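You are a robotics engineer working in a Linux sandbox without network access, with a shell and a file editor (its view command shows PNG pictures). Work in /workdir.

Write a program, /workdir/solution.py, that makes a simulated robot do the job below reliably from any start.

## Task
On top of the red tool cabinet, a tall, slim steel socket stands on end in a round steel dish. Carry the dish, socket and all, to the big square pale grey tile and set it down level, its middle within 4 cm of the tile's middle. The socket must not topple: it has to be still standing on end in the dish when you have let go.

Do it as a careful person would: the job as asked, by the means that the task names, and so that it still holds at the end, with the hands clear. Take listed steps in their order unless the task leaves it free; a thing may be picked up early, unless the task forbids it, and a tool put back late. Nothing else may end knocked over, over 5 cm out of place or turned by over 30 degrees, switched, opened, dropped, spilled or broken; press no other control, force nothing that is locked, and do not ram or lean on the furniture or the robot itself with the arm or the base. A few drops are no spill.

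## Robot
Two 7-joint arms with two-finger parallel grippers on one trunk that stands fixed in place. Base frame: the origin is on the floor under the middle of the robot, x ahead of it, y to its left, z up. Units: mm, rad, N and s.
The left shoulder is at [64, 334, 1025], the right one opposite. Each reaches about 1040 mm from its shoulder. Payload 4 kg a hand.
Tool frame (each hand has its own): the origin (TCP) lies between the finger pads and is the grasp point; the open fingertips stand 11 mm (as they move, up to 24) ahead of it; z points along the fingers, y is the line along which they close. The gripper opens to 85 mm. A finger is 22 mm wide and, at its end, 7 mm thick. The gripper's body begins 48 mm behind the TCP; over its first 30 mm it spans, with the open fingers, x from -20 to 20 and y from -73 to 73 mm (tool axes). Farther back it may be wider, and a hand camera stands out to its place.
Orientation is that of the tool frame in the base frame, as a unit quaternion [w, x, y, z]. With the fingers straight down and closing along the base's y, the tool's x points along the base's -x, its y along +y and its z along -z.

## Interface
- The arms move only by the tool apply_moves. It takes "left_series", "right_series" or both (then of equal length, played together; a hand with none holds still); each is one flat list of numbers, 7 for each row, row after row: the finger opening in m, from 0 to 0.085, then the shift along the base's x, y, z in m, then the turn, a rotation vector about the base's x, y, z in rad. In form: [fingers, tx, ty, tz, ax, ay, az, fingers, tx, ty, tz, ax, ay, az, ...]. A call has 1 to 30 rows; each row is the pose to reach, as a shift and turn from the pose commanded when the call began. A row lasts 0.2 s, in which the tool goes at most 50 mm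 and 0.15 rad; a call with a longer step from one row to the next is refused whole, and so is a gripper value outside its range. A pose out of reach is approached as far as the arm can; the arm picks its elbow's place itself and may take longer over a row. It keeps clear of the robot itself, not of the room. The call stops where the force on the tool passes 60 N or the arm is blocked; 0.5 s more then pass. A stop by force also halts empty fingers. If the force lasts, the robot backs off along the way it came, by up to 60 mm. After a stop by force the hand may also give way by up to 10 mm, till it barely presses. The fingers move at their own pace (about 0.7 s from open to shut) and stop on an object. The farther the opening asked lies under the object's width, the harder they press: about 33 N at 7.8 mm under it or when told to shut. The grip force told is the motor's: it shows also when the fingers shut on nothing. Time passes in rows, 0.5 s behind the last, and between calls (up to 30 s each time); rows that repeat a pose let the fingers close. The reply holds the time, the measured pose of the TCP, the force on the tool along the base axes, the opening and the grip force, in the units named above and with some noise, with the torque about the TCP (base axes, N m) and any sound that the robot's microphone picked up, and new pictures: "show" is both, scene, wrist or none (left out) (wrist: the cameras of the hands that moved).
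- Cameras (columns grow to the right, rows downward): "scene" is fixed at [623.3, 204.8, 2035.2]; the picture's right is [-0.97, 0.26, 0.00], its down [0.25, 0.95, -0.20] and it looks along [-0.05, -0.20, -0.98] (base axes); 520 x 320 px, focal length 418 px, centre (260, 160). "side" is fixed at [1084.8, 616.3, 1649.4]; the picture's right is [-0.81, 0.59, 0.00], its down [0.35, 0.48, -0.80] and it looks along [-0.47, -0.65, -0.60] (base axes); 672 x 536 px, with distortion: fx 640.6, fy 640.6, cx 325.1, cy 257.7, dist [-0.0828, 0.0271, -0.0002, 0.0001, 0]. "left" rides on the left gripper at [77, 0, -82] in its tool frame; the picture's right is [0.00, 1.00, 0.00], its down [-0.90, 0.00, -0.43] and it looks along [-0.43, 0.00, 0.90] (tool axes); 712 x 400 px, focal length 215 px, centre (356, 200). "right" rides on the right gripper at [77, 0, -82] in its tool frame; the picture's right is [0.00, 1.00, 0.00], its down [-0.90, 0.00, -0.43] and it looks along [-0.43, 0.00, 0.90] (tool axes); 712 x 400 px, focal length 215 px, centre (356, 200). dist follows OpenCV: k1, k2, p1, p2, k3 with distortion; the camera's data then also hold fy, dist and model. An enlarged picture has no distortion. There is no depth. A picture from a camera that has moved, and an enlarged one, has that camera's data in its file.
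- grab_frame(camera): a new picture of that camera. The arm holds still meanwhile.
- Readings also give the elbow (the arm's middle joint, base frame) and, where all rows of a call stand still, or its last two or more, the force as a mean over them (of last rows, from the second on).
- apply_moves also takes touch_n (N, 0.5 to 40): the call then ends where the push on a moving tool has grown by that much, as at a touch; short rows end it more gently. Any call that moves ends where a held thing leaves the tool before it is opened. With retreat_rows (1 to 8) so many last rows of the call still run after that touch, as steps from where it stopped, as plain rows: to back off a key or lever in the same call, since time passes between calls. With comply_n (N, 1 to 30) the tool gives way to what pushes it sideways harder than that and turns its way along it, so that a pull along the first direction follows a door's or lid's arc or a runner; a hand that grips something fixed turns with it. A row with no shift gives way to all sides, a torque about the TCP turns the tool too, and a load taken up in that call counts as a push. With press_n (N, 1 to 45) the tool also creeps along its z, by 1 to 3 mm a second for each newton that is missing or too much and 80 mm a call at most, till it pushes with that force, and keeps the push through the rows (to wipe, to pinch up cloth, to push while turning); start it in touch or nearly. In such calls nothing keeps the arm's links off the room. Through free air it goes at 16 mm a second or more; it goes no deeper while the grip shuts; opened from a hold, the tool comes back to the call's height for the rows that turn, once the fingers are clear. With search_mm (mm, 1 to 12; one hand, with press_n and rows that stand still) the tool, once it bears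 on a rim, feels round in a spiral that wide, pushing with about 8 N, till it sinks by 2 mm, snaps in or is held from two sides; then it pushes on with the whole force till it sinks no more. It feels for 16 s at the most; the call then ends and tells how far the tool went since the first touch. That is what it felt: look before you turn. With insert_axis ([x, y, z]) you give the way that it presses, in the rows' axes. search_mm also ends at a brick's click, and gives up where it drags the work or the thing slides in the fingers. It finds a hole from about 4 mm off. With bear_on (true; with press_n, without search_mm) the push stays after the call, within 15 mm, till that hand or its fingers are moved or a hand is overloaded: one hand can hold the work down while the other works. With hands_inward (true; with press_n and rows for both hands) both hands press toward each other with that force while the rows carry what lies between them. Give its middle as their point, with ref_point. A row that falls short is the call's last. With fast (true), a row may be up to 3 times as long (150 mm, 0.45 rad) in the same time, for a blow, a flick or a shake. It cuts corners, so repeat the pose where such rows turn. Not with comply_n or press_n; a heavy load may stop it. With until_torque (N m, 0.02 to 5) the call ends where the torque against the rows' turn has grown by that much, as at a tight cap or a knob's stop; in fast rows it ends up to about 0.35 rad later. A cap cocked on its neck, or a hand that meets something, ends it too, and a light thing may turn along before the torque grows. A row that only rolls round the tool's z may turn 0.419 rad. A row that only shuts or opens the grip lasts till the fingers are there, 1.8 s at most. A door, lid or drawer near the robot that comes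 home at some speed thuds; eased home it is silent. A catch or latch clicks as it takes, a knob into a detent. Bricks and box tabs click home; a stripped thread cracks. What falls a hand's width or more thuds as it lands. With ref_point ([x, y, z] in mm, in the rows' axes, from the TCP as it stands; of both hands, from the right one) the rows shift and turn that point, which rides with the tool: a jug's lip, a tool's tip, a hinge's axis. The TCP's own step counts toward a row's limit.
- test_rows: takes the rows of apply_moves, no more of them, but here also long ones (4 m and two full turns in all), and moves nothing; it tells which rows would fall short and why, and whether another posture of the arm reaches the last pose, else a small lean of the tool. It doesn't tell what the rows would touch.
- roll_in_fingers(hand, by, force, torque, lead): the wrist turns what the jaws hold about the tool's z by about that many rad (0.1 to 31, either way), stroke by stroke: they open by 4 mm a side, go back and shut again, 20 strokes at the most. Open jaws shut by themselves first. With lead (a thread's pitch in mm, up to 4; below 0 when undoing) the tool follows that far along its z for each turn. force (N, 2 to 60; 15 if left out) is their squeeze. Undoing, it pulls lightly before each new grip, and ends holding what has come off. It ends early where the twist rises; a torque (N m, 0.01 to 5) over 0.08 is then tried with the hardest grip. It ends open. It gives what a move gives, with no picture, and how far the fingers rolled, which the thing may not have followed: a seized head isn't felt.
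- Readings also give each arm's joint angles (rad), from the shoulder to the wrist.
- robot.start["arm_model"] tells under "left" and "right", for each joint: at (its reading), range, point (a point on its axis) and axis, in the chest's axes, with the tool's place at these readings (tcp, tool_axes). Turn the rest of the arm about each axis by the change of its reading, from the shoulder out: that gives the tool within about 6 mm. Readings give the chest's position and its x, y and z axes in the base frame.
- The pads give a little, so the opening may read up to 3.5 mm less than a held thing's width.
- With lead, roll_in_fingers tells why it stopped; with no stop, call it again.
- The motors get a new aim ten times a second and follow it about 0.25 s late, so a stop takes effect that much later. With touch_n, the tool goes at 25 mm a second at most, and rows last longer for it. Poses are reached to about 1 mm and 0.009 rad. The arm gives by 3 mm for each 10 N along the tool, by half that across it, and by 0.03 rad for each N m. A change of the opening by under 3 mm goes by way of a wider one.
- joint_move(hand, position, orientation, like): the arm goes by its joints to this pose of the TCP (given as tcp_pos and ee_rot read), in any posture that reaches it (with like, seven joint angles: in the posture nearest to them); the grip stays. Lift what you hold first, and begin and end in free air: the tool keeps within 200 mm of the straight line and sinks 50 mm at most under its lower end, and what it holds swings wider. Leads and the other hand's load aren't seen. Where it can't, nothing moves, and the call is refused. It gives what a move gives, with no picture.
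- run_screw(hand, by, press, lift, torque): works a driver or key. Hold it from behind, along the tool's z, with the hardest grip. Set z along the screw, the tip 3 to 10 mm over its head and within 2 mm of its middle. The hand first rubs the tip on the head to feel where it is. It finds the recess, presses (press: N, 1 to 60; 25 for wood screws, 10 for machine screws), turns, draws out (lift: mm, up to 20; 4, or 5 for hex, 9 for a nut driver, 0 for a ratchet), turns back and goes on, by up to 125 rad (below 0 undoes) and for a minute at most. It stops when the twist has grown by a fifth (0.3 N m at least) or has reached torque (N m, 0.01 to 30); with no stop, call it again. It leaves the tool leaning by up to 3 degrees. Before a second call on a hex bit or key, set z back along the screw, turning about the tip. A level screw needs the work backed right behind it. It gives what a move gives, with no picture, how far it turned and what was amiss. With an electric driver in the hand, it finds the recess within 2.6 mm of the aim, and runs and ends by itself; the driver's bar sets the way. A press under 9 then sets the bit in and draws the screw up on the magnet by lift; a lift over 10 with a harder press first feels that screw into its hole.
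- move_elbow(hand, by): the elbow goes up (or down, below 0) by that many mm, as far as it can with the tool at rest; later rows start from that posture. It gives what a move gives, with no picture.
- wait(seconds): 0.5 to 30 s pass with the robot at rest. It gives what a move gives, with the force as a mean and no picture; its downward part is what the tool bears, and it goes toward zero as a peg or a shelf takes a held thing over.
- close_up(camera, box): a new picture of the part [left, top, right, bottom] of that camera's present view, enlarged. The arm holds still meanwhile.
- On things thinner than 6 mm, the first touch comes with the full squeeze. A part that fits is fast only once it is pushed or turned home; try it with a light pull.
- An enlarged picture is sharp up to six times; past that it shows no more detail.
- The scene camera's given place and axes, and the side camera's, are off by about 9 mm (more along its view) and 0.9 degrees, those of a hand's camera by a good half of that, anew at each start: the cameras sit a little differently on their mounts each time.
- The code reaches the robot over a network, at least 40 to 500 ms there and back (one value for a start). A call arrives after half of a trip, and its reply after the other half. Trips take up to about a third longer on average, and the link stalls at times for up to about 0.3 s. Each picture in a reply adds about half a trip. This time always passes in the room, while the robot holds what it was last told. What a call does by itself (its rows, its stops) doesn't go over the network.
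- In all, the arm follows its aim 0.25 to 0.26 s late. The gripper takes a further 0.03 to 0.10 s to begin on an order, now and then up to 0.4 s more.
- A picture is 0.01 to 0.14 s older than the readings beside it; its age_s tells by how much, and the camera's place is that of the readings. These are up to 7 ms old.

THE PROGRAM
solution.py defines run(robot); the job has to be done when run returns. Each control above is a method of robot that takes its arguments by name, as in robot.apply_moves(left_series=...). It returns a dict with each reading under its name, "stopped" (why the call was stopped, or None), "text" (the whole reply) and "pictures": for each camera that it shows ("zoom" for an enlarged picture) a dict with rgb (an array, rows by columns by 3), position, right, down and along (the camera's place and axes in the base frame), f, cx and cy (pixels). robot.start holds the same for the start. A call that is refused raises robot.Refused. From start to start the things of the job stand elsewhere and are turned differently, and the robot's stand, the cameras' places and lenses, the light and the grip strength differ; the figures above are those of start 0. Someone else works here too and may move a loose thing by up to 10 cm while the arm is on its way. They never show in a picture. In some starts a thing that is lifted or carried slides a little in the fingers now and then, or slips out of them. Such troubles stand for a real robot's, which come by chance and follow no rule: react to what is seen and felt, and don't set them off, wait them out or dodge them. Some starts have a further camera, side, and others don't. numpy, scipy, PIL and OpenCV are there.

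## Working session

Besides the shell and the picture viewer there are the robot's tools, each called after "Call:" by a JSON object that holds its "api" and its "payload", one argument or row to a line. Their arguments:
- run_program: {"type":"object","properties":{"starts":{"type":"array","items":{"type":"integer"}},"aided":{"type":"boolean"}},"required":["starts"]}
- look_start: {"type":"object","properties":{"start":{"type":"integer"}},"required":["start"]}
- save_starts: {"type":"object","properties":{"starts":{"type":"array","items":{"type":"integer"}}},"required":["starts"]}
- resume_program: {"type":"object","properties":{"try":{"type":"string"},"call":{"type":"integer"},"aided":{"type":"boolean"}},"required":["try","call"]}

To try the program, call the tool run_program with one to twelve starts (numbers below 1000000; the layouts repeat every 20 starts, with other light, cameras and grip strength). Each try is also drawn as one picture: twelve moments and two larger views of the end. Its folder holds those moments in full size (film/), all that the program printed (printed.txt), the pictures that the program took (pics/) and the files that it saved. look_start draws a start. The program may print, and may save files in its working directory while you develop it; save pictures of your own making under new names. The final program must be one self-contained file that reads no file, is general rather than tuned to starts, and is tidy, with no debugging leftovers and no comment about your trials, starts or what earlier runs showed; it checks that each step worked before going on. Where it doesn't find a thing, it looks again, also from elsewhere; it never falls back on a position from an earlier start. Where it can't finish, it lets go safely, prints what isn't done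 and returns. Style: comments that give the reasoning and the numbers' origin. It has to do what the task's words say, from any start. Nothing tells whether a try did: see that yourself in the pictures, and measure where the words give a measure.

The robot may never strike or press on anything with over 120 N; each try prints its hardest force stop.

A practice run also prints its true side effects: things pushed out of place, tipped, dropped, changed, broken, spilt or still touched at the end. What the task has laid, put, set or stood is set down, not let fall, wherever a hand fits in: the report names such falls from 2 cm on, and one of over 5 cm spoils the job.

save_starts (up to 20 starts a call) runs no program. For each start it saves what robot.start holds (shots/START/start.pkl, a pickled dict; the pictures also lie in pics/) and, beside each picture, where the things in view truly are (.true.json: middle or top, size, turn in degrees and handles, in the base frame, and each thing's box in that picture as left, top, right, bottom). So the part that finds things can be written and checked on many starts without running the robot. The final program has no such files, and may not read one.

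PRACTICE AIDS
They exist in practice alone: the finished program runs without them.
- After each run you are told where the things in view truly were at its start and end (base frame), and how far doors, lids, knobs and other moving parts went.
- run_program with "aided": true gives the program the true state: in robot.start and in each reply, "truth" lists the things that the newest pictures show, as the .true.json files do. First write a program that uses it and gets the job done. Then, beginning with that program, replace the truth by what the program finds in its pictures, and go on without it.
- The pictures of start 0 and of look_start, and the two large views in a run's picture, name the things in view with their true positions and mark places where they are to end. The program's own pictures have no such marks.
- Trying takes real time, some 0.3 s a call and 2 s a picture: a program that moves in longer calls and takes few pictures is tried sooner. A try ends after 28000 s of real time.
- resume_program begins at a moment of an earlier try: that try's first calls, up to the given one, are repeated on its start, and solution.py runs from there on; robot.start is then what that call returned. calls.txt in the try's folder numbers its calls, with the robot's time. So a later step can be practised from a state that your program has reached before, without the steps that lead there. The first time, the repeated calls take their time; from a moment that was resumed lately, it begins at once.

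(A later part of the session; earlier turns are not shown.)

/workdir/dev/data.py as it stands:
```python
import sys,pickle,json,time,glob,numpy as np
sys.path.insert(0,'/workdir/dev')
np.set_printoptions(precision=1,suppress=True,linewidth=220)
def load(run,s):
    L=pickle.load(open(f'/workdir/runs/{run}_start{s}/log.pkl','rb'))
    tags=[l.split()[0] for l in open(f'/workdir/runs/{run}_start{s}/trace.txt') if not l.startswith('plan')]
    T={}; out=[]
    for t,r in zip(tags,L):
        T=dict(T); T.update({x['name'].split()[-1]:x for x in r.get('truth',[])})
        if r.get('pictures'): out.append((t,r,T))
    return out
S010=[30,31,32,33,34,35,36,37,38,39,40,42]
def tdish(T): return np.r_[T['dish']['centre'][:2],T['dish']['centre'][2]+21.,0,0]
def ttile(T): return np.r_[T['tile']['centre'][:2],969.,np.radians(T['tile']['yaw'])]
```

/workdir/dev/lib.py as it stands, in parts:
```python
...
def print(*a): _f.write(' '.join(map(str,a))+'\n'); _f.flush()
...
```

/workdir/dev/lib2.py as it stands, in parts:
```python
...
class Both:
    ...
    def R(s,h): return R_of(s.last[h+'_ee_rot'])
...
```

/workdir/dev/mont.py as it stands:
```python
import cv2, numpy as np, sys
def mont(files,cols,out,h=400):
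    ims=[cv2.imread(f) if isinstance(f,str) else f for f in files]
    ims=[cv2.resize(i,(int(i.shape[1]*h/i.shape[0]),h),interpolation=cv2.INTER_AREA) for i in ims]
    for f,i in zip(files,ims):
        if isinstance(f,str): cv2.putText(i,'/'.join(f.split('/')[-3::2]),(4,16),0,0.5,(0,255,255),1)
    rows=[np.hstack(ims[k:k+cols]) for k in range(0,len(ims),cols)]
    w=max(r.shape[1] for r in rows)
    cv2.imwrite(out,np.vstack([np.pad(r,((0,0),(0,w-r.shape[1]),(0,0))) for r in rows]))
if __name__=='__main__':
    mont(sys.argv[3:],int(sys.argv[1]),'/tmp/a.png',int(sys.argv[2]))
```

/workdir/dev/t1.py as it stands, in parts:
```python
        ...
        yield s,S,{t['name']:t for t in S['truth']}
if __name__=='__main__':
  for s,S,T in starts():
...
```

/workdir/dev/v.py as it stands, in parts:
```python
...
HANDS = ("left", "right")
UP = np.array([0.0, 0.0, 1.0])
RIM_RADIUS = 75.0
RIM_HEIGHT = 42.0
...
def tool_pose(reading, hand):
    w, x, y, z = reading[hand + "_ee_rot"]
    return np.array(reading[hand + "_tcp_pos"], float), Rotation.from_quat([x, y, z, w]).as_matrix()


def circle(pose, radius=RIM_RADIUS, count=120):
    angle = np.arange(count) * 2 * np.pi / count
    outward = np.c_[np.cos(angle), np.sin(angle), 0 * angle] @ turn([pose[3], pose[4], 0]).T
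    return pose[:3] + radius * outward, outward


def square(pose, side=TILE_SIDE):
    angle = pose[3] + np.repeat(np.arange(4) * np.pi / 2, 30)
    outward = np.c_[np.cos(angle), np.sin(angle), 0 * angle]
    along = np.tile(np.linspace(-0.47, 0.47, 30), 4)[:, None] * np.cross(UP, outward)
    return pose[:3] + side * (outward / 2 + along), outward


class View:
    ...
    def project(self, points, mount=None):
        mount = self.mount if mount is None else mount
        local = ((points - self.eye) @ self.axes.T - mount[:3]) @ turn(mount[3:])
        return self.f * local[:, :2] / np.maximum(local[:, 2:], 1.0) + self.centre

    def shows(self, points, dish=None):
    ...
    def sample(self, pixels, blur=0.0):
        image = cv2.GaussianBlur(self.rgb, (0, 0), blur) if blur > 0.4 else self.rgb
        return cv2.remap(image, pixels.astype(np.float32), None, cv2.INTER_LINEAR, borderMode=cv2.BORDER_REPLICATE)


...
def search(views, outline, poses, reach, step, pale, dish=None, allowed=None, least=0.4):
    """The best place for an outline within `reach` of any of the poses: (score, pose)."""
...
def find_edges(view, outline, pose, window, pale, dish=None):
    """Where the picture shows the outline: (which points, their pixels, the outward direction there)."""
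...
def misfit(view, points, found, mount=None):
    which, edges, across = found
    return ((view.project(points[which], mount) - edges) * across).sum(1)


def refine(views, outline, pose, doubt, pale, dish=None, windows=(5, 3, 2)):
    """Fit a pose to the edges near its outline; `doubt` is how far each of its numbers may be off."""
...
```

View /tmp/a.png

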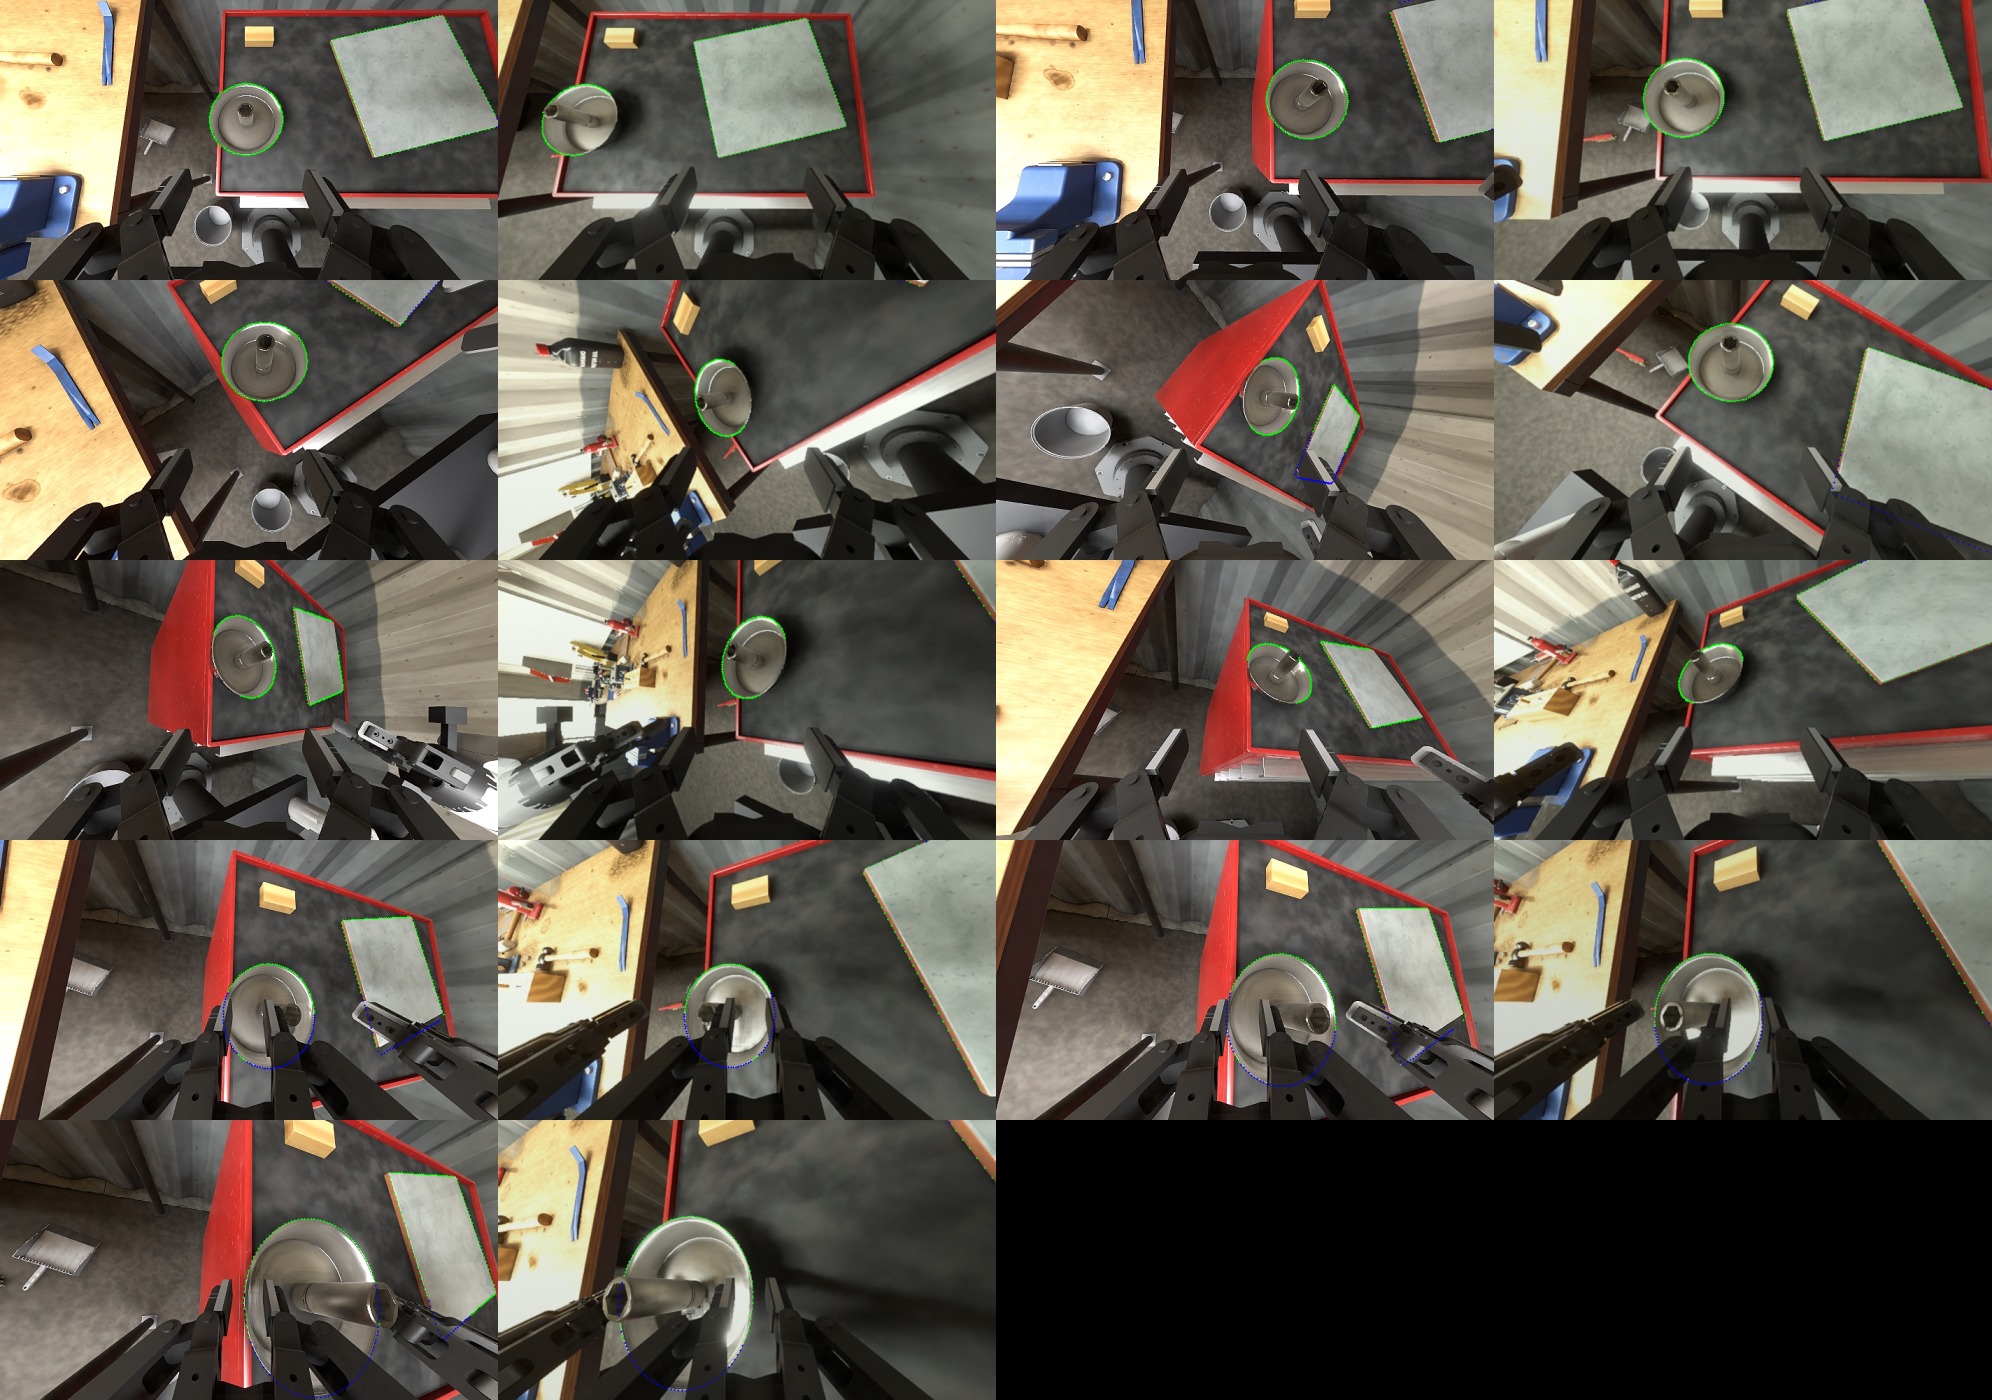

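```bash
cd /workdir/dev; cat > t3.py <<'E'
from data import *
from v import *
cache={}
for s in S010:
    D=load('010',s); o={}
    for tag,r,T in D[1:10]:
        for h in HANDS:
            V=View(r['pictures'][h],r,h)
            d0=tdish(T); t0=ttile(T)
            sc,d=search([V],circle,[d0+[0,0,dz,0,0] for dz in range(-18,19,6)],30,2,True)
            d,n=refine([V],circle,d,[10,10,10,0,0],True)
            st,t=search([V],square,[t0],40,3,True,dish=d,least=0.25)
            t,m=refine([V],square,t,[10,10,10,0.05],True,dish=d,windows=(8,4,2))
            e=find_edges(V,circle,d,2,True); et=find_edges(V,square,t,2,True,d)
            V.rgb=None
            o[tag,h]=(V,e,et,sc,n,st,m,d-d0)
    cache[s]=(o,tdish(D[1][2]),ttile(D[1][2]))
    print(s,'min score',min(x[3] for x in o.values()),'min n',min(x[4] for x in o.values()),'maxerr',np.abs([x[7][:3] for x in o.values()]).max(0), 'hover2',o['hover2','left'][7][:3],o['hover2','right'][7][:3])
pickle.dump(cache,open('/tmp/c.pkl','wb'))
E
python t3.py
cat > t4.py <<'E'
from data import *
from v import *
C=pickle.load(open('/tmp/c.pkl','rb'))
def ba(o,d0,t0,tags,tile=False,rad=0.0,bias=0.0,sig=1.0):
    doubt=np.array([50,50,50]+[3,3,5,.007,.007,.007]*2+[rad,bias,bias]+[30,30,10,.1])
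    def res(c):
        x=c*doubt; R=[]
        P=circle(np.r_[d0[:3]+x[:3],0,0],75+x[15])[0]; Q=square(t0+x[18:22])[0]
        for (tag,h),(V,e,et,*_) in o.items():
            if tag not in tags: continue
            k=HANDS.index(h); m=x[3+6*k:9+6*k]
            R.append((misfit(V,P,e,m)+x[16+k])/sig)
            if tile and _[2]>0.6: R.append(misfit(V,Q,et,m)/sig)
        return np.concatenate(R+[c*0.5])
    S=least_squares(res,np.zeros(len(doubt)),loss='cauchy',f_scale=0.7/sig)
    return S.x*doubt,np.median(np.abs(S.fun[:-len(doubt)]))*sig
def final(o,d0,x,tag='hover2'):
    def res(c):
        P=circle(np.r_[d0[:3]+c,0,0],75+x[15])[0]
        return np.concatenate([misfit(o[tag,h][0],P,o[tag,h][1],x[3+6*k:9+6*k])+x[16+k] for k,h in enumerate(HANDS)])
    return least_squares(res,np.zeros(3),loss='cauchy',f_scale=0.7).x
if __name__=='__main__':
  np.set_printoptions(precision=2)
  for tags in (['hover','hover2'],['ready','hover','hover2'],['ready','sv3','hover'],['ready','sv4','hover'],['ready','sv0','sv3','sv4','hover'],['ready','sv1','sv2','sv4','hover'],['ready','sv0','sv1','sv2','sv3','sv4','hover','hover2']):
    for kw in (dict(),dict(rad=1),dict(rad=1,bias=.5),dict(tile=True,rad=1)):
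        E=[];F=[];X=[]
        for s,(o,d0,t0) in C.items():
            x,r=ba(o,d0,t0,tags,**kw); E.append(x[:3]); F.append(final(o,d0,x)); X.append([x[15],x[16],r])
        print(len(tags),tags[1:3],kw,'BA mean',np.mean(E,0),'sd',np.std(E,0),'| final mean',np.mean(F,0),'sd',np.std(F,0),np.mean(X,0))
E
python t4.py
```

```text
30 min score 0.7442370653152466 min n 59 maxerr [4.4 7.1 3.7] hover2 [2.2 3.  3. ] [ 1.3 -4.7 -1.7]
31 min score 0.7010706663131714 min n 56 maxerr [2.4 6.4 3.8] hover2 [-0.4  1.7  2.4] [ 1.  -3.1 -0.2]
32 min score 0.783667266368866 min n 60 maxerr [2.5 7.5 4. ] hover2 [ 0.8  0.1 -1.3] [ 0.1 -0.8 -2.8]
33 min score 0.8190531134605408 min n 56 maxerr [7.6 7.8 3. ] hover2 [-0.8 -0.4 -2.2] [-3.  -3.7  0.1]
34 min score 0.7311949133872986 min n 54 maxerr [6.9 4.3 6.6] hover2 [ 1.2  2.3 -5.6] [-3.  -2.9  4.2]
35 min score 0.7580552101135254 min n 51 maxerr [ 7.4  8.5 12.9] hover2 [-1.6 -7.  -1.1] [  2.1  -1.1 -12.9]
36 min score 0.8088095188140869 min n 59 maxerr [4.6 4.9 3.7] hover2 [3.9 2.8 0. ] [ 1.4 -0.6 -2.8]
37 min score 0.6732928156852722 min n 50 maxerr [7.2 6.6 9.7] hover2 [-2.9  1.1  3.5] [ 3.7  4.6 -9.3]
38 min score 0.7376385927200317 min n 50 maxerr [ 6.6  5.  11.1] hover2 [  1.6  -0.5 -10.7] [-2.9  0.6 -2.4]
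39 min score 0.7566457390785217 min n 46 maxerr [6.8 7.1 7.4] hover2 [-2.2  3.3  2.3] [-2.3  5.9  4.3]
40 min score 0.8298123478889465 min n 49 maxerr [8.1 8.  9.4] hover2 [-5.5  0.   8.3] [-4.6 -3.1 -4. ]
42 min score 0.6966893076896667 min n 42 maxerr [ 6.7  7.  13.8] hover2 [-4.   3.6 -4.5] [ 2.3 -1.   1.3]
2 ['hover2'] {} BA mean [-0.48  0.13 -2.14] sd [2.09 2.47 3.17] | final mean [-0.47  0.14 -2.22] sd [2.11 2.49 3.16] [0.   0.   0.17]
2 ['hover2'] {'rad': 1} BA mean [-0.7   0.23 -2.16] sd [2.1 2.3 3.1] | final mean [-0.7   0.24 -2.16] sd [2.11 2.31 3.1 ] [0.43 0.   0.16]
2 ['hover2'] {'rad': 1, 'bias': 0.5} BA mean [-0.51  0.45 -1.87] sd [2.05 2.42 2.81] | final mean [-0.49  0.47 -1.88] sd [2.07 2.43 2.81] [-0.06  0.13  0.14]
2 ['hover2'] {'tile': True, 'rad': 1} BA mean [-0.29  0.94  0.51] sd [2.22 4.1  3.84] | final mean [-0.29  0.92  0.43] sd [2.24 4.09 3.77] [-0.36  0.    0.17]
3 ['hover', 'hover2'] {} BA mean [-1.23 -1.82  0.03] sd [3.12 2.14 2.49] | final mean [-1.22 -1.82 -0.06] sd [3.13 2.14 2.47] [0.   0.   0.17]
3 ['hover', 'hover2'] {'rad': 1} BA mean [-0.24  0.18  0.83] sd [1.98 1.62 1.17] | final mean [-0.24  0.18  0.84] sd [1.98 1.62 1.15] [0.5  0.   0.16]
3 ['hover', 'hover2'] {'rad': 1, 'bias': 0.5} BA mean [ 0.31 -0.6  -1.7 ] sd [2.18 2.3  2.42] | final mean [ 0.33 -0.6  -1.72] sd [2.19 2.3  2.42] [-0.03  0.15  0.14]
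3 ['hover', 'hover2'] {'tile': True, 'rad': 1} BA mean [-1.24  0.11  1.96] sd [3.46 0.9  1.57] | final mean [-1.21  0.04  1.93] sd [3.51 0.87 1.57] [0.31 0.   0.17]
3 ['sv3', 'hover'] {} BA mean [-0.92 -0.9   1.12] sd [2.38 0.54 0.54] | final mean [-1.04 -0.97  0.74] sd [2.52 0.5  0.62] [0.   0.   0.17]
3 ['sv3', 'hover'] {'rad': 1} BA mean [0.76 0.09 0.56] sd [1.94 0.67 0.43] | final mean [0.71 0.07 0.63] sd [2.05 0.65 0.54] [0.45 0.   0.15]
3 ['sv3', 'hover'] {'rad': 1, 'bias': 0.5} BA mean [0.72 0.12 0.34] sd [1.98 0.57 0.55] | final mean [0.68 0.13 0.39] sd [2.06 0.55 0.64] [0.21 0.1  0.15]
3 ['sv3', 'hover'] {'tile': True, 'rad': 1} BA mean [-1.18 -0.04  1.01] sd [2.9  0.34 0.66] | final mean [-1.22 -0.33  1.18] sd [2.89 0.5  0.88] [0.31 0.   0.16]
3 ['sv4', 'hover'] {} BA mean [ 1.04 -0.64 -0.35] sd [1.46 0.85 0.93] | final mean [ 1.07 -0.74 -0.8 ] sd [1.54 0.86 0.9 ] [0.   0.   0.16]
3 ['sv4', 'hover'] {'rad': 1} BA mean [ 1.93 -0.05  1.05] sd [1.38 0.92 0.48] | final mean [ 1.98 -0.13  0.99] sd [1.48 0.95 0.56] [0.45 0.   0.15]
3 ['sv4', 'hover'] {'rad': 1, 'bias': 0.5} BA mean [ 2.37 -0.3   0.5 ] sd [1.25 0.82 0.69] | final mean [ 2.45 -0.33  0.35] sd [1.32 0.85 0.85] [-0.12  0.27  0.14]
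3 ['sv4', 'hover'] {'tile': True, 'rad': 1} BA mean [ 1.82 -0.21  1.21] sd [1.72 0.7  1.05] | final mean [ 1.86 -0.39  1.25] sd [1.8  0.74 1.2 ] [0.42 0.   0.16]
5 ['sv0', 'sv3'] {} BA mean [ 0.34 -0.57  1.17] sd [0.73 0.42 0.34] | final mean [ 0.41 -0.68  0.81] sd [0.79 0.43 0.5 ] [0.   0.   0.19]
5 ['sv0', 'sv3'] {'rad': 1} BA mean [ 0.54 -0.37  0.65] sd [0.84 0.38 0.31] | final mean [ 0.51 -0.36  0.72] sd [0.9  0.38 0.42] [0.39 0.   0.17]
5 ['sv0', 'sv3'] {'rad': 1, 'bias': 0.5} BA mean [ 0.63 -0.12  0.52] sd [0.81 0.35 0.36] | final mean [ 0.62 -0.07  0.63] sd [0.86 0.3  0.46] [0.21 0.05 0.17]
5 ['sv0', 'sv3'] {'tile': True, 'rad': 1} BA mean [ 0.31 -0.1   0.87] sd [0.79 0.48 0.45] | final mean [ 0.33 -0.31  1.06] sd [0.81 0.51 0.57] [0.34 0.   0.18]
5 ['sv1', 'sv2'] {} BA mean [ 0.09 -0.18  0.15] sd [0.27 0.3  0.28] | final mean [ 0.26 -0.27 -0.29] sd [0.33 0.29 0.51] [0.  0.  0.2]
5 ['sv1', 'sv2'] {'rad': 1} BA mean [-0.14 -0.13  0.63] sd [0.24 0.29 0.17] | final mean [-0.19 -0.11  0.63] sd [0.31 0.26 0.29] [0.38 0.   0.17]
5 ['sv1', 'sv2'] {'rad': 1, 'bias': 0.5} BA mean [-0.11 -0.05  0.56] sd [0.23 0.31 0.26] | final mean [-0.14  0.04  0.57] sd [0.3  0.27 0.27] [ 0.35 -0.07  0.16]
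5 ['sv1', 'sv2'] {'tile': True, 'rad': 1} BA mean [-0.24 -0.21  0.72] sd [0.23 0.28 0.29] | final mean [-0.27 -0.41  0.92] sd [0.28 0.3  0.35] [0.36 0.   0.19]
8 ['sv0', 'sv1'] {} BA mean [-0.2  -0.18  0.71] sd [0.2  0.3  0.23] | final mean [-0.05 -0.21  0.54] sd [0.21 0.31 0.31] [0.   0.   0.21]
8 ['sv0', 'sv1'] {'rad': 1} BA mean [-0.12 -0.13  0.6 ] sd [0.21 0.3  0.22] | final mean [-0.12 -0.12  0.63] sd [0.2  0.29 0.26] [0.37 0.   0.18]
8 ['sv0', 'sv1'] {'rad': 1, 'bias': 0.5} BA mean [-0.11 -0.04  0.48] sd [0.2  0.32 0.29] | final mean [-0.11 -0.01  0.52] sd [0.19 0.31 0.31] [0.19 0.04 0.18]
8 ['sv0', 'sv1'] {'tile': True, 'rad': 1} BA mean [-0.25 -0.2   0.74] sd [0.17 0.3  0.3 ] | final mean [-0.25 -0.32  0.87] sd [0.21 0.32 0.35] [0.33 0.   0.2 ]
```

```bash
cd /workdir/dev; cat > t5.py <<'E'
from t4 import *
np.set_printoptions(precision=2)
for tags in (['ready','sv1','sv2'],['ready','sv1','sv2','hover'],['sv1','sv2','hover'],['sv0','sv1','sv2'],['ready','sv1','sv2','sv3'],['ready','sv0','sv1','sv2'],['ready','sv1','sv2','sv4'],['sv0','sv1','sv2','sv3']):
    for kw in (dict(),dict(rad=1)):
        E=[];F=[];X=[]
        for s,(o,d0,t0) in C.items():
            x,r=ba(o,d0,t0,tags,**kw); E.append(x[:3]); F.append(final(o,d0,x)); X.append([x[15],x[16],r])
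        print(tags,kw,'| final mean',np.mean(F,0),'sd',np.std(F,0),'max',np.abs(F).max(0),np.mean(X,0))
for s,(o,d0,t0) in C.items():
    x,r=ba(o,d0,t0,['ready','sv0','sv1','sv2','sv3','sv4','hover','hover2'],rad=1); print(s,x[3:6],np.degrees(x[6:9]),x[9:12],np.degrees(x[12:15]))
E
python t5.py; grep -h "out of reach\|stopped" ../runs/010_*/trace.txt | cut -c1-20,130-300; grep -h "^sv\|^ready\|^hover " ../runs/010_start3[05]/trace.txt | cut -c1-90
```

```text
['ready', 'sv1', 'sv2'] {} | final mean [ 0.71 -0.23 -0.07] sd [0.49 0.44 0.68] max [1.55 1.1  1.21] [0.   0.   0.15]
['ready', 'sv1', 'sv2'] {'rad': 1} | final mean [-0.23  0.09  1.17] sd [0.32 0.38 0.6 ] max [0.71 0.63 2.29] [0.39 0.   0.14]
['ready', 'sv1', 'sv2', 'hover'] {} | final mean [ 0.32 -0.26 -0.6 ] sd [0.41 0.3  0.67] max [1.06 0.65 1.86] [0.   0.   0.19]
['ready', 'sv1', 'sv2', 'hover'] {'rad': 1} | final mean [-0.51 -0.1   1.17] sd [0.38 0.28 0.3 ] max [1.01 0.55 1.73] [0.47 0.   0.16]
['sv1', 'sv2', 'hover'] {} | final mean [ 0.34 -0.24 -0.69] sd [0.41 0.33 0.74] max [1.24 0.66 1.88] [0.   0.   0.17]
['sv1', 'sv2', 'hover'] {'rad': 1} | final mean [-0.52 -0.22  1.17] sd [0.46 0.31 0.49] max [1.25 0.61 2.02] [0.47 0.   0.15]
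['sv0', 'sv1', 'sv2'] {} | final mean [ 0.45 -0.47  1.08] sd [0.31 0.34 0.54] max [1.04 0.93 2.25] [0.   0.   0.16]
['sv0', 'sv1', 'sv2'] {'rad': 1} | final mean [ 0.05 -0.49  1.18] sd [0.33 0.34 0.48] max [0.73 0.98 2.24] [0.28 0.   0.15]
['ready', 'sv1', 'sv2', 'sv3'] {} | final mean [ 0.77 -0.3   0.29] sd [0.38 0.34 0.59] max [1.57 0.98 1.14] [0.   0.   0.16]
['ready', 'sv1', 'sv2', 'sv3'] {'rad': 1} | final mean [ 0.04 -0.17  0.86] sd [0.25 0.33 0.48] max [0.48 0.73 1.9 ] [0.31 0.   0.16]
['ready', 'sv0', 'sv1', 'sv2'] {} | final mean [ 0.56 -0.32  0.85] sd [0.31 0.32 0.46] max [1.11 0.79 1.79] [0.   0.   0.17]
['ready', 'sv0', 'sv1', 'sv2'] {'rad': 1} | final mean [ 0.01 -0.22  1.04] sd [0.25 0.29 0.39] max [0.46 0.75 1.85] [0.3  0.   0.16]
['ready', 'sv1', 'sv2', 'sv4'] {} | final mean [ 0.77 -0.18  0.11] sd [0.37 0.34 0.41] max [1.54 0.98 0.65] [0.   0.   0.17]
['ready', 'sv1', 'sv2', 'sv4'] {'rad': 1} | final mean [ 0.21 -0.08  0.59] sd [0.22 0.28 0.31] max [0.61 0.61 1.17] [0.26 0.   0.16]
['sv0', 'sv1', 'sv2', 'sv3'] {} | final mean [ 0.51 -0.48  1.17] sd [0.3  0.36 0.51] max [1.2  1.11 2.06] [0.   0.   0.16]
['sv0', 'sv1', 'sv2', 'sv3'] {'rad': 1} | final mean [ 0.1  -0.52  1.12] sd [0.3  0.36 0.5 ] max [0.6  1.15 2.03] [0.25 0.   0.16]
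30 [3.15 3.84 1.39] [ 0.58 -0.37 -0.02] [-4.67 -0.72 -0.46] [-0.62 -0.22  0.07]
31 [ 1.94 -0.25  1.  ] [-0.18 -0.28 -0.33] [-2.39  1.67 -0.54] [ 0.31 -0.09 -0.35]
32 [ 1.16  0.07 -3.59] [ 0.08 -0.19  0.52] [ 0.97 -0.33 -2.41] [ 0.03 -0.7   0.25]
33 [-0.   -0.41 -3.43] [ 0.03  0.14 -0.05] [-2.38  0.76  0.52] [ 1.13 -0.24 -0.27]
34 [ 3.35  2.08 -5.85] [ 0.07  0.13 -0.34] [-0.66 -1.51  2.65] [0.41 0.13 0.21]
35 [-4.78 -1.72 -4.78] [ 0.41 -0.25  0.13] [ -6.51   0.79 -12.8 ] [-0.41  0.25  0.44]
36 [1.73 4.51 0.26] [ 0.04  0.22 -1.04] [-0.17  1.36 -2.66] [ 0.09 -0.37 -0.2 ]
37 [-1.05 -3.47  2.15] [-0.21  0.24 -0.14] [  1.71   4.05 -11.52] [ 0.31 -0.18 -0.6 ]
38 [  2.74  -2.01 -11.43] [-0.74  0.22  0.21] [ 0.   -3.03 -2.77] [ 0.01 -0.13 -0.06]
39 [ 2.8  -1.39  1.03] [-0.04 -0.29 -0.3 ] [ 4.77 -2.04 -0.25] [-0.29  0.61 -0.01]
40 [-0.83 -3.57  5.19] [ 0.3  -0.5   0.25] [-2.93 -5.75 -2.86] [-0.11 -0.35  0.16]
42 [ 4.44 -2.79 -3.01] [ 0.14  0.47 -0.21] [-0.93  2.41 -0.22] [0.08 0.22 0.36]
lift t40 L z1027 F(- row 14 (right hand): the held thing left the tool; the commanded pose is now the measured one']
c0 t34 L z1004 F(0,-(right hand): the held thing left the tool; the commanded pose is now the measured one']
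ready t7 L z1190 F(-0,-0,1) w85.1 g0 R z1191 F(-1,0,-0) w85.2 g0 | D(684,180,981) y-90 t0 
sv0 t9 L z1164 F(0,0,-1) w85.1 g0 R z1165 F(-0,-0,-0) w85.2 g0 | D(684,180,981) y-90 t0 S(
sv1 t12 L z1138 F(0,1,0) w85.1 g0 R z1139 F(-1,0,-1) w85.2 g0 | D(684,180,981) y-90 t0 S(0
sv2 t15 L z1138 F(-1,0,1) w85.1 g0 R z1137 F(0,0,-0) w85.2 g0 | D(684,180,981) y-90 t0 S(0
sv3 t18 L z1127 F(-2,0,0) w85.1 g0 R z1129 F(0,0,0) w85.2 g0 | D(684,180,981) y-90 t0 S(0,
sv4 t20 L z1102 F(-0,1,0) w85.1 g0 R z1102 F(2,-0,0) w85.2 g0 | D(684,180,981) y-90 t0 S(0
hover t23 L z1102 F(-0,0,0) w26.3 g0 R z1102 F(-0,-0,0) w26.5 g0 | D(684,180,981) y-90 t0 
ready t9 L z1189 F(-0,1,-0) w85.0 g0 R z1191 F(-1,1,0) w85.0 g0 | D(680,177,981) y-90 t0 S
sv0 t11 L z1168 F(1,0,0) w85.0 g0 R z1164 F(0,1,-0) w85.0 g0 | D(680,177,981) y-90 t0 S(0,
sv1 t14 L z1136 F(0,1,-0) w85.0 g0 R z1137 F(0,0,0) w85.0 g0 | D(680,177,981) y-90 t0 S(0,
sv2 t17 L z1136 F(0,-0,0) w85.0 g0 R z1137 F(0,0,-0) w85.0 g0 | D(680,177,981) y-90 t0 S(0
sv3 t20 L z1130 F(0,-0,-0) w85.0 g0 R z1128 F(0,1,0) w85.0 g0 | D(680,177,981) y-90 t0 S(0
sv4 t22 L z1101 F(-0,0,-0) w85.0 g0 R z1103 F(0,0,0) w85.0 g0 | D(680,177,981) y-90 t0 S(0
hover t26 L z1104 F(1,0,-0) w25.7 g0 R z1103 F(-0,-2,-0) w26.0 g0 | D(680,177,981) y-90 t0
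```

```bash
cd /workdir/dev; sed -i 's/^RIM_RADIUS = 75.0/RIM_RADIUS = 75.3/' v.py; cat >> v.py <<'E'


MOUNT_DOUBT = np.array([4.0, 4.0, 7.0, 0.01, 0.01, 0.01])


def calibrate(sightings, dish):
    """One dish place and both cameras' mounts that explain all (view, edges): (dish, mounts, worst view's misfit)."""
    def unpack(x):
        return dish + np.r_[x[:3], 0, 0], dict(zip(HANDS, x[3:].reshape(2, 6) * MOUNT_DOUBT))

    def misfits(x):
        pose, mounts = unpack(x)
        points = circle(pose)[0]
        return [misfit(view, points, edges, mounts[view.camera]) for view, edges in sightings]
    solved = least_squares(lambda x: np.concatenate(misfits(x) + [0.5 * x[3:]]), np.zeros(15), loss="soft_l1", f_scale=0.5)
    return *unpack(solved.x), max(np.median(np.abs(part)) for part in misfits(solved.x))
E
cat > t6.py <<'E'
from data import *
from v import *
C=pickle.load(open('/tmp/c.pkl','rb'))
M={}
for s,(o,d0,t0) in C.items():
    d,m,w=calibrate([(x[0],x[1]) for (tag,h),x in o.items() if tag in('sv0','sv1','sv2','sv4')],d0+[5,5,5,0,0]); M[s]=m
    print(s,(d-d0)[:3],round(w,2))
pickle.dump(M,open('/tmp/m.pkl','wb'))
for s in S010:
    D=load('010',s); prev=None; out=f'{s}'
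    for tag,r,T in D[8:]:
        Vs=[View(r['pictures'][h],r,h,M[s][h]) for h in HANDS]
        mid=sum(tool_pose(r,h)[0] for h in HANDS)/2
        d0=tdish(T)
        guess=np.r_[d0[:3],0,0] if tag in('hover2','down','up','end') else prev[0]+np.r_[mid-prev[1],0,0]
        sc,d=search(Vs,circle,[guess+[0,0,dz,0,0] for dz in range(-24,7,3)],16,1.5,False)
        d,n=refine(Vs,circle,d,[5,5,5,.05,.05],False,windows=(6,4,2))
        prev=(d,mid)
        st,t=search(Vs,square,[ttile(T)+[0,0,0,a] for a in np.radians(np.arange(0,90,3))],130,4,True,dish=d,least=0.2)
        t,m=refine(Vs,square,t,[10,10,0,0.05],True,dish=d,windows=(10,4,2))
        e=(d-d0)[:3]; tl=np.degrees(np.hypot(*d[3:]))
        out+=f"\n   {tag:6s} {sc:.2f} n{n} {e} tilt {tl:.1f}/{T['dish']['tilt']} | tile {st:.2f} {m} {(t-ttile(T))[:2]}" if (s in (30,33) or np.abs(e).max()>2 or abs(tl-T['dish']['tilt'])>1.2 or n<80 or np.abs((t-ttile(T))[:2]).max()>4 or st<0.6) else ' ok'
    print(out)
E
time python t6.py
```

```text
30 [0.2 0.1 1.1] 0.34
31 [-0.1 -0.6  0.4] 0.27
32 [ 0.  -0.1  0.4] 0.31
33 [-0.4 -0.3  0.4] 0.31
34 [-0.2 -0.4  0.1] 0.25
35 [ 0.1 -0.2  0.4] 0.22
36 [-0.  -0.1  0.5] 0.23
37 [-0.3 -0.2  0.7] 0.3
38 [-0.1  0.   0.7] 0.2
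39 [-0.6  0.4  0.7] 0.2
40 [ 0.1 -0.5  0.7] 0.24
42 [-0.  -0.7  0.6] 0.16
30
   hover2 0.79 n124 [ 0.4 -0.1  2. ] tilt 0.8/0 | tile 0.85 63 [ 5.9 -0.8]
   down   0.65 n98 [ 0.  -0.1  1.7] tilt 0.6/0 | tile 0.89 71 [ 2.9 -0.7]
   c0     0.62 n70 [-1.2 -1.9  1.9] tilt 0.8/0 | tile 0.84 65 [ 5.2 -4.1]
   lift   0.52 n95 [ 0.  -2.   1.9] tilt 5.3/6 | tile 0.81 58 [ 6.6 -0.7]
   carry  0.55 n95 [ 0.1 -1.3  1.6] tilt 3.3/4 | tile 0.92 53 [ 5.6 -1.3]
   carry  0.41 n45 [-11.2  -0.5  -8.2] tilt 6.8/13 | tile 0.90 47 [ 3.7 -1.8]
   carry  0.38 n53 [ -8.6   3.9 -17. ] tilt 4.8/13 | tile 0.93 51 [ 3.5 -1.8]
   carry  0.39 n54 [ -9.4   3.4 -16.7] tilt 3.7/13 | tile 0.90 59 [0.1 1.1]
   carry  0.35 n63 [ -6.4   6.9 -20.1] tilt 8.3/13 | tile 0.80 99 [0.2 0.9]
   up     0.64 n153 [-0.   0.5  0.7] tilt 1.1/0 | tile 0.98 131 [0.1 0.6]
   end    0.59 n195 [0.5 0.8 0.1] tilt 0.2/0 | tile 0.97 209 [0.1 1.1]
31
   hover2 0.82 n125 [ 0.1 -0.6  1. ] tilt 0.2/0 | tile 0.96 75 [-2.3  4.1] ok ok ok ok ok ok ok ok ok ok
32 ok ok ok
   lift   0.76 n108 [ 0.7 -0.4 -0.1] tilt 1.1/1 | tile 0.96 69 [-1.5  4. ] ok ok ok ok ok
   up     0.63 n126 [-0.4 -0.5 -2.7] tilt 2.6/0 | tile 0.96 140 [-0.   0.1] ok
33
   hover2 0.80 n145 [ 0.3 -0.7  0.7] tilt 0.2/0 | tile 0.96 112 [-1.2  1.4]
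   down   0.72 n104 [-0.1 -1.1  0.7] tilt 0.3/0 | tile 0.96 87 [-1.5  2.4]
   c0     0.76 n102 [ 0.2 -0.9  0.6] tilt 0.3/0 | tile 0.96 89 [-1.5  2.2]
   lift   0.70 n112 [-0.1 -1.3  0.5] tilt 1.7/2 | tile 0.96 96 [-1.4  2. ]
   carry  0.62 n78 [1.  2.2 3.9] tilt 3.2/6 | tile 0.96 86 [-1.   0.1]
   carry  0.54 n87 [-2.9 -1.   0.8] tilt 4.7/6 | tile 0.96 83 [-0.9 -0. ]
   carry  0.54 n83 [-1.8 -1.3  0.5] tilt 4.3/6 | tile 0.96 77 [-0.5  0.3]
   carry  0.56 n91 [-1.9 -1.2  0.9] tilt 4.1/6 | tile 0.96 112 [-0.5 -0.2]
   carry  0.59 n113 [0.5 0.9 0.1] tilt 6.5/6 | tile 0.94 125 [-0.4 -0.7]
   up     0.60 n130 [-0.4 -1.5 -1. ] tilt 1.1/0 | tile 0.97 146 [-0.2 -0.5]
   end    0.62 n174 [-0.3 -0.7 -1. ] tilt 0.2/0 | tile 0.97 218 [-0.7  0.4]
34 ok
   down   0.75 n105 [-0.1 -0.8  1.1] tilt 1.3/0 | tile 0.96 98 [-0.5  0.4] ok ok ok ok ok ok ok
   up     0.73 n127 [ 0.  -0.1 -0.8] tilt 1.5/0 | tile 0.97 142 [-0.6  0.3] ok
35 ok ok ok ok ok ok ok ok ok ok ok
36 ok ok ok ok ok ok
   carry  0.65 n85 [-0.7 -1.4  0.4] tilt 1.8/3 | tile 0.97 75 [-0.5  1.4]
   carry  0.61 n75 [-4.   1.1  0.6] tilt 2.8/2 | tile 0.97 80 [-0.1  1.3]
   carry  0.59 n75 [-2.4 -3.2  1. ] tilt 0.6/3 | tile 0.97 110 [-0.3  0.3]
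   up     0.66 n133 [-0.1 -0.7 -0.4] tilt 1.9/0 | tile 0.97 143 [-0.3  0.2] ok
37 ok ok ok ok ok ok
   carry  0.67 n72 [-3.8  0.2  1.3] tilt 1.0/3 | tile 0.97 76 [-0.3  1.7]
   carry  0.63 n76 [-3.7  0.2  1.4] tilt 1.0/3 | tile 0.97 94 [-0.7  1.2]
   carry  0.64 n75 [-1.9 -2.1  0.7] tilt 1.5/3 | tile 0.97 115 [-0.4  0.4]
   up     0.69 n126 [-0.3 -0.3 -0.2] tilt 1.8/0 | tile 0.97 143 [-0.4  0.2] ok
38 ok ok ok ok ok ok
   carry  0.67 n82 [-1.  -2.2  1.2] tilt 0.8/2 | tile 0.96 65 [-0.1 -1.7]
   carry  0.65 n82 [-1.6 -2.3  0.7] tilt 0.5/2 | tile 0.95 93 [-1.3  1.4]
   carry  0.68 n77 [-1.7 -3.   0.5] tilt 0.9/2 | tile 0.95 115 [-0.7  0.5]
   up     0.69 n121 [-0.4  0.4 -2. ] tilt 1.3/0 | tile 0.96 142 [-0.6  0.9] ok
39 ok ok ok ok ok ok ok ok ok ok ok
40 ok ok ok ok ok ok ok ok
   carry  0.66 n74 [-2.4  2.2  0.7] tilt 2.6/1 | tile 0.96 104 [ 0.4 -0.4] ok ok
42 ok ok ok ok ok ok ok ok ok ok ok
real	1m48.152s
user	1m48.234s
sys	0m0.227s
```

```bash
cd /workdir/dev; cat > t7.py <<'E'
from data import *
from v import *
from mont import mont
M=pickle.load(open('/tmp/m.pkl','rb'))
# floor ring: scan radius/depth for the strongest response
acc=0
Rs=np.arange(54,68,0.5); Zs=np.arange(22,32,1.0)
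for s in S010[:8]:
    for tag,r,T in load('010',s)[2:10]:
        for h in HANDS:
            V=View(r['pictures'][h],r,h,M[s][h]); d=tdish(T)+[0,0,.5,0,0]
            A=np.zeros((len(Zs),len(Rs)))
            for i,z in enumerate(Zs):
                for j,R in enumerate(Rs):
                    P,n=circle(d-[0,0,z,0,0],R); sh=V.shows(P) if j==0 else sh
                    a=V.sample(V.project(P-n*.6)[None])[0]; b=V.sample(V.project(P+n*.6)[None])[0]
                    A[i,j]=np.minimum(np.abs(np.sqrt(a)-np.sqrt(b)).mean(1),1)[sh].mean()
            acc=acc+A
np.set_printoptions(precision=0); print(Rs); 
for z,a in zip(Zs,acc): print(z,a)
ims=[]
for s,k in ((37,15),(36,16),(33,12),(30,14)):
    tag,r,T=load('010',s)[k]
    for h,x0 in zip(HANDS,(320,110)):
        ims.append(cv2.resize(r['pictures'][h]['rgb'][100:340,x0:x0+280,::-1],None,fx=2,fy=2,interpolation=cv2.INTER_CUBIC))
mont(ims,4,'/tmp/a.png',420)
E
python t7.py
```

```text
[54. 54. 55. 56. 56. 56. 57. 58. 58. 58. 59. 60. 60. 60. 61. 62. 62. 62. 63. 64. 64. 64. 65. 66. 66. 66. 67. 68.]
22.0 [25. 26. 28. 31. 34. 38. 41. 44. 47. 52. 56. 59. 61. 61. 59. 57. 53. 51. 50. 49. 48. 47. 46. 45. 42. 39. 38. 39.]
23.0 [23. 25. 26. 29. 31. 35. 39. 44. 48. 53. 58. 62. 64. 64. 63. 61. 58. 55. 52. 50. 49. 49. 47. 44. 41. 39. 39. 39.]
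24.0 [22. 23. 25. 27. 29. 32. 36. 41. 46. 52. 58. 62. 65. 66. 65. 65. 63. 60. 56. 54. 52. 51. 48. 45. 41. 40. 40. 40.]
25.0 [22. 22. 24. 25. 27. 29. 33. 37. 43. 50. 57. 62. 65. 67. 67. 67. 67. 65. 62. 59. 57. 54. 50. 45. 42. 41. 40. 40.]
26.0 [22. 22. 23. 24. 25. 27. 30. 34. 40. 47. 54. 60. 64. 66. 67. 68. 69. 69. 67. 65. 63. 59. 52. 46. 43. 42. 41. 40.]
27.0 [22. 22. 22. 23. 24. 25. 28. 32. 37. 43. 49. 56. 61. 64. 66. 68. 68. 69. 70. 71. 72. 66. 57. 49. 45. 42. 40. 39.]
28.0 [22. 22. 22. 23. 24. 25. 27. 31. 35. 40. 45. 51. 56. 60. 64. 67. 68. 69. 69. 73. 77. 74. 66. 56. 47. 43. 40. 39.]
29.0 [22. 22. 23. 23. 24. 25. 27. 30. 34. 38. 42. 46. 50. 54. 60. 65. 69. 69. 69. 73. 78. 79. 74. 63. 52. 45. 41. 39.]
30.0 [22. 22. 23. 24. 25. 26. 28. 30. 32. 36. 40. 42. 45. 49. 53. 60. 67. 70. 71. 73. 77. 79. 75. 67. 58. 50. 45. 42.]
31.0 [22. 23. 24. 24. 25. 27. 29. 30. 32. 35. 38. 40. 41. 44. 48. 54. 62. 68. 74. 76. 77. 76. 73. 67. 61. 55. 50. 47.]
```

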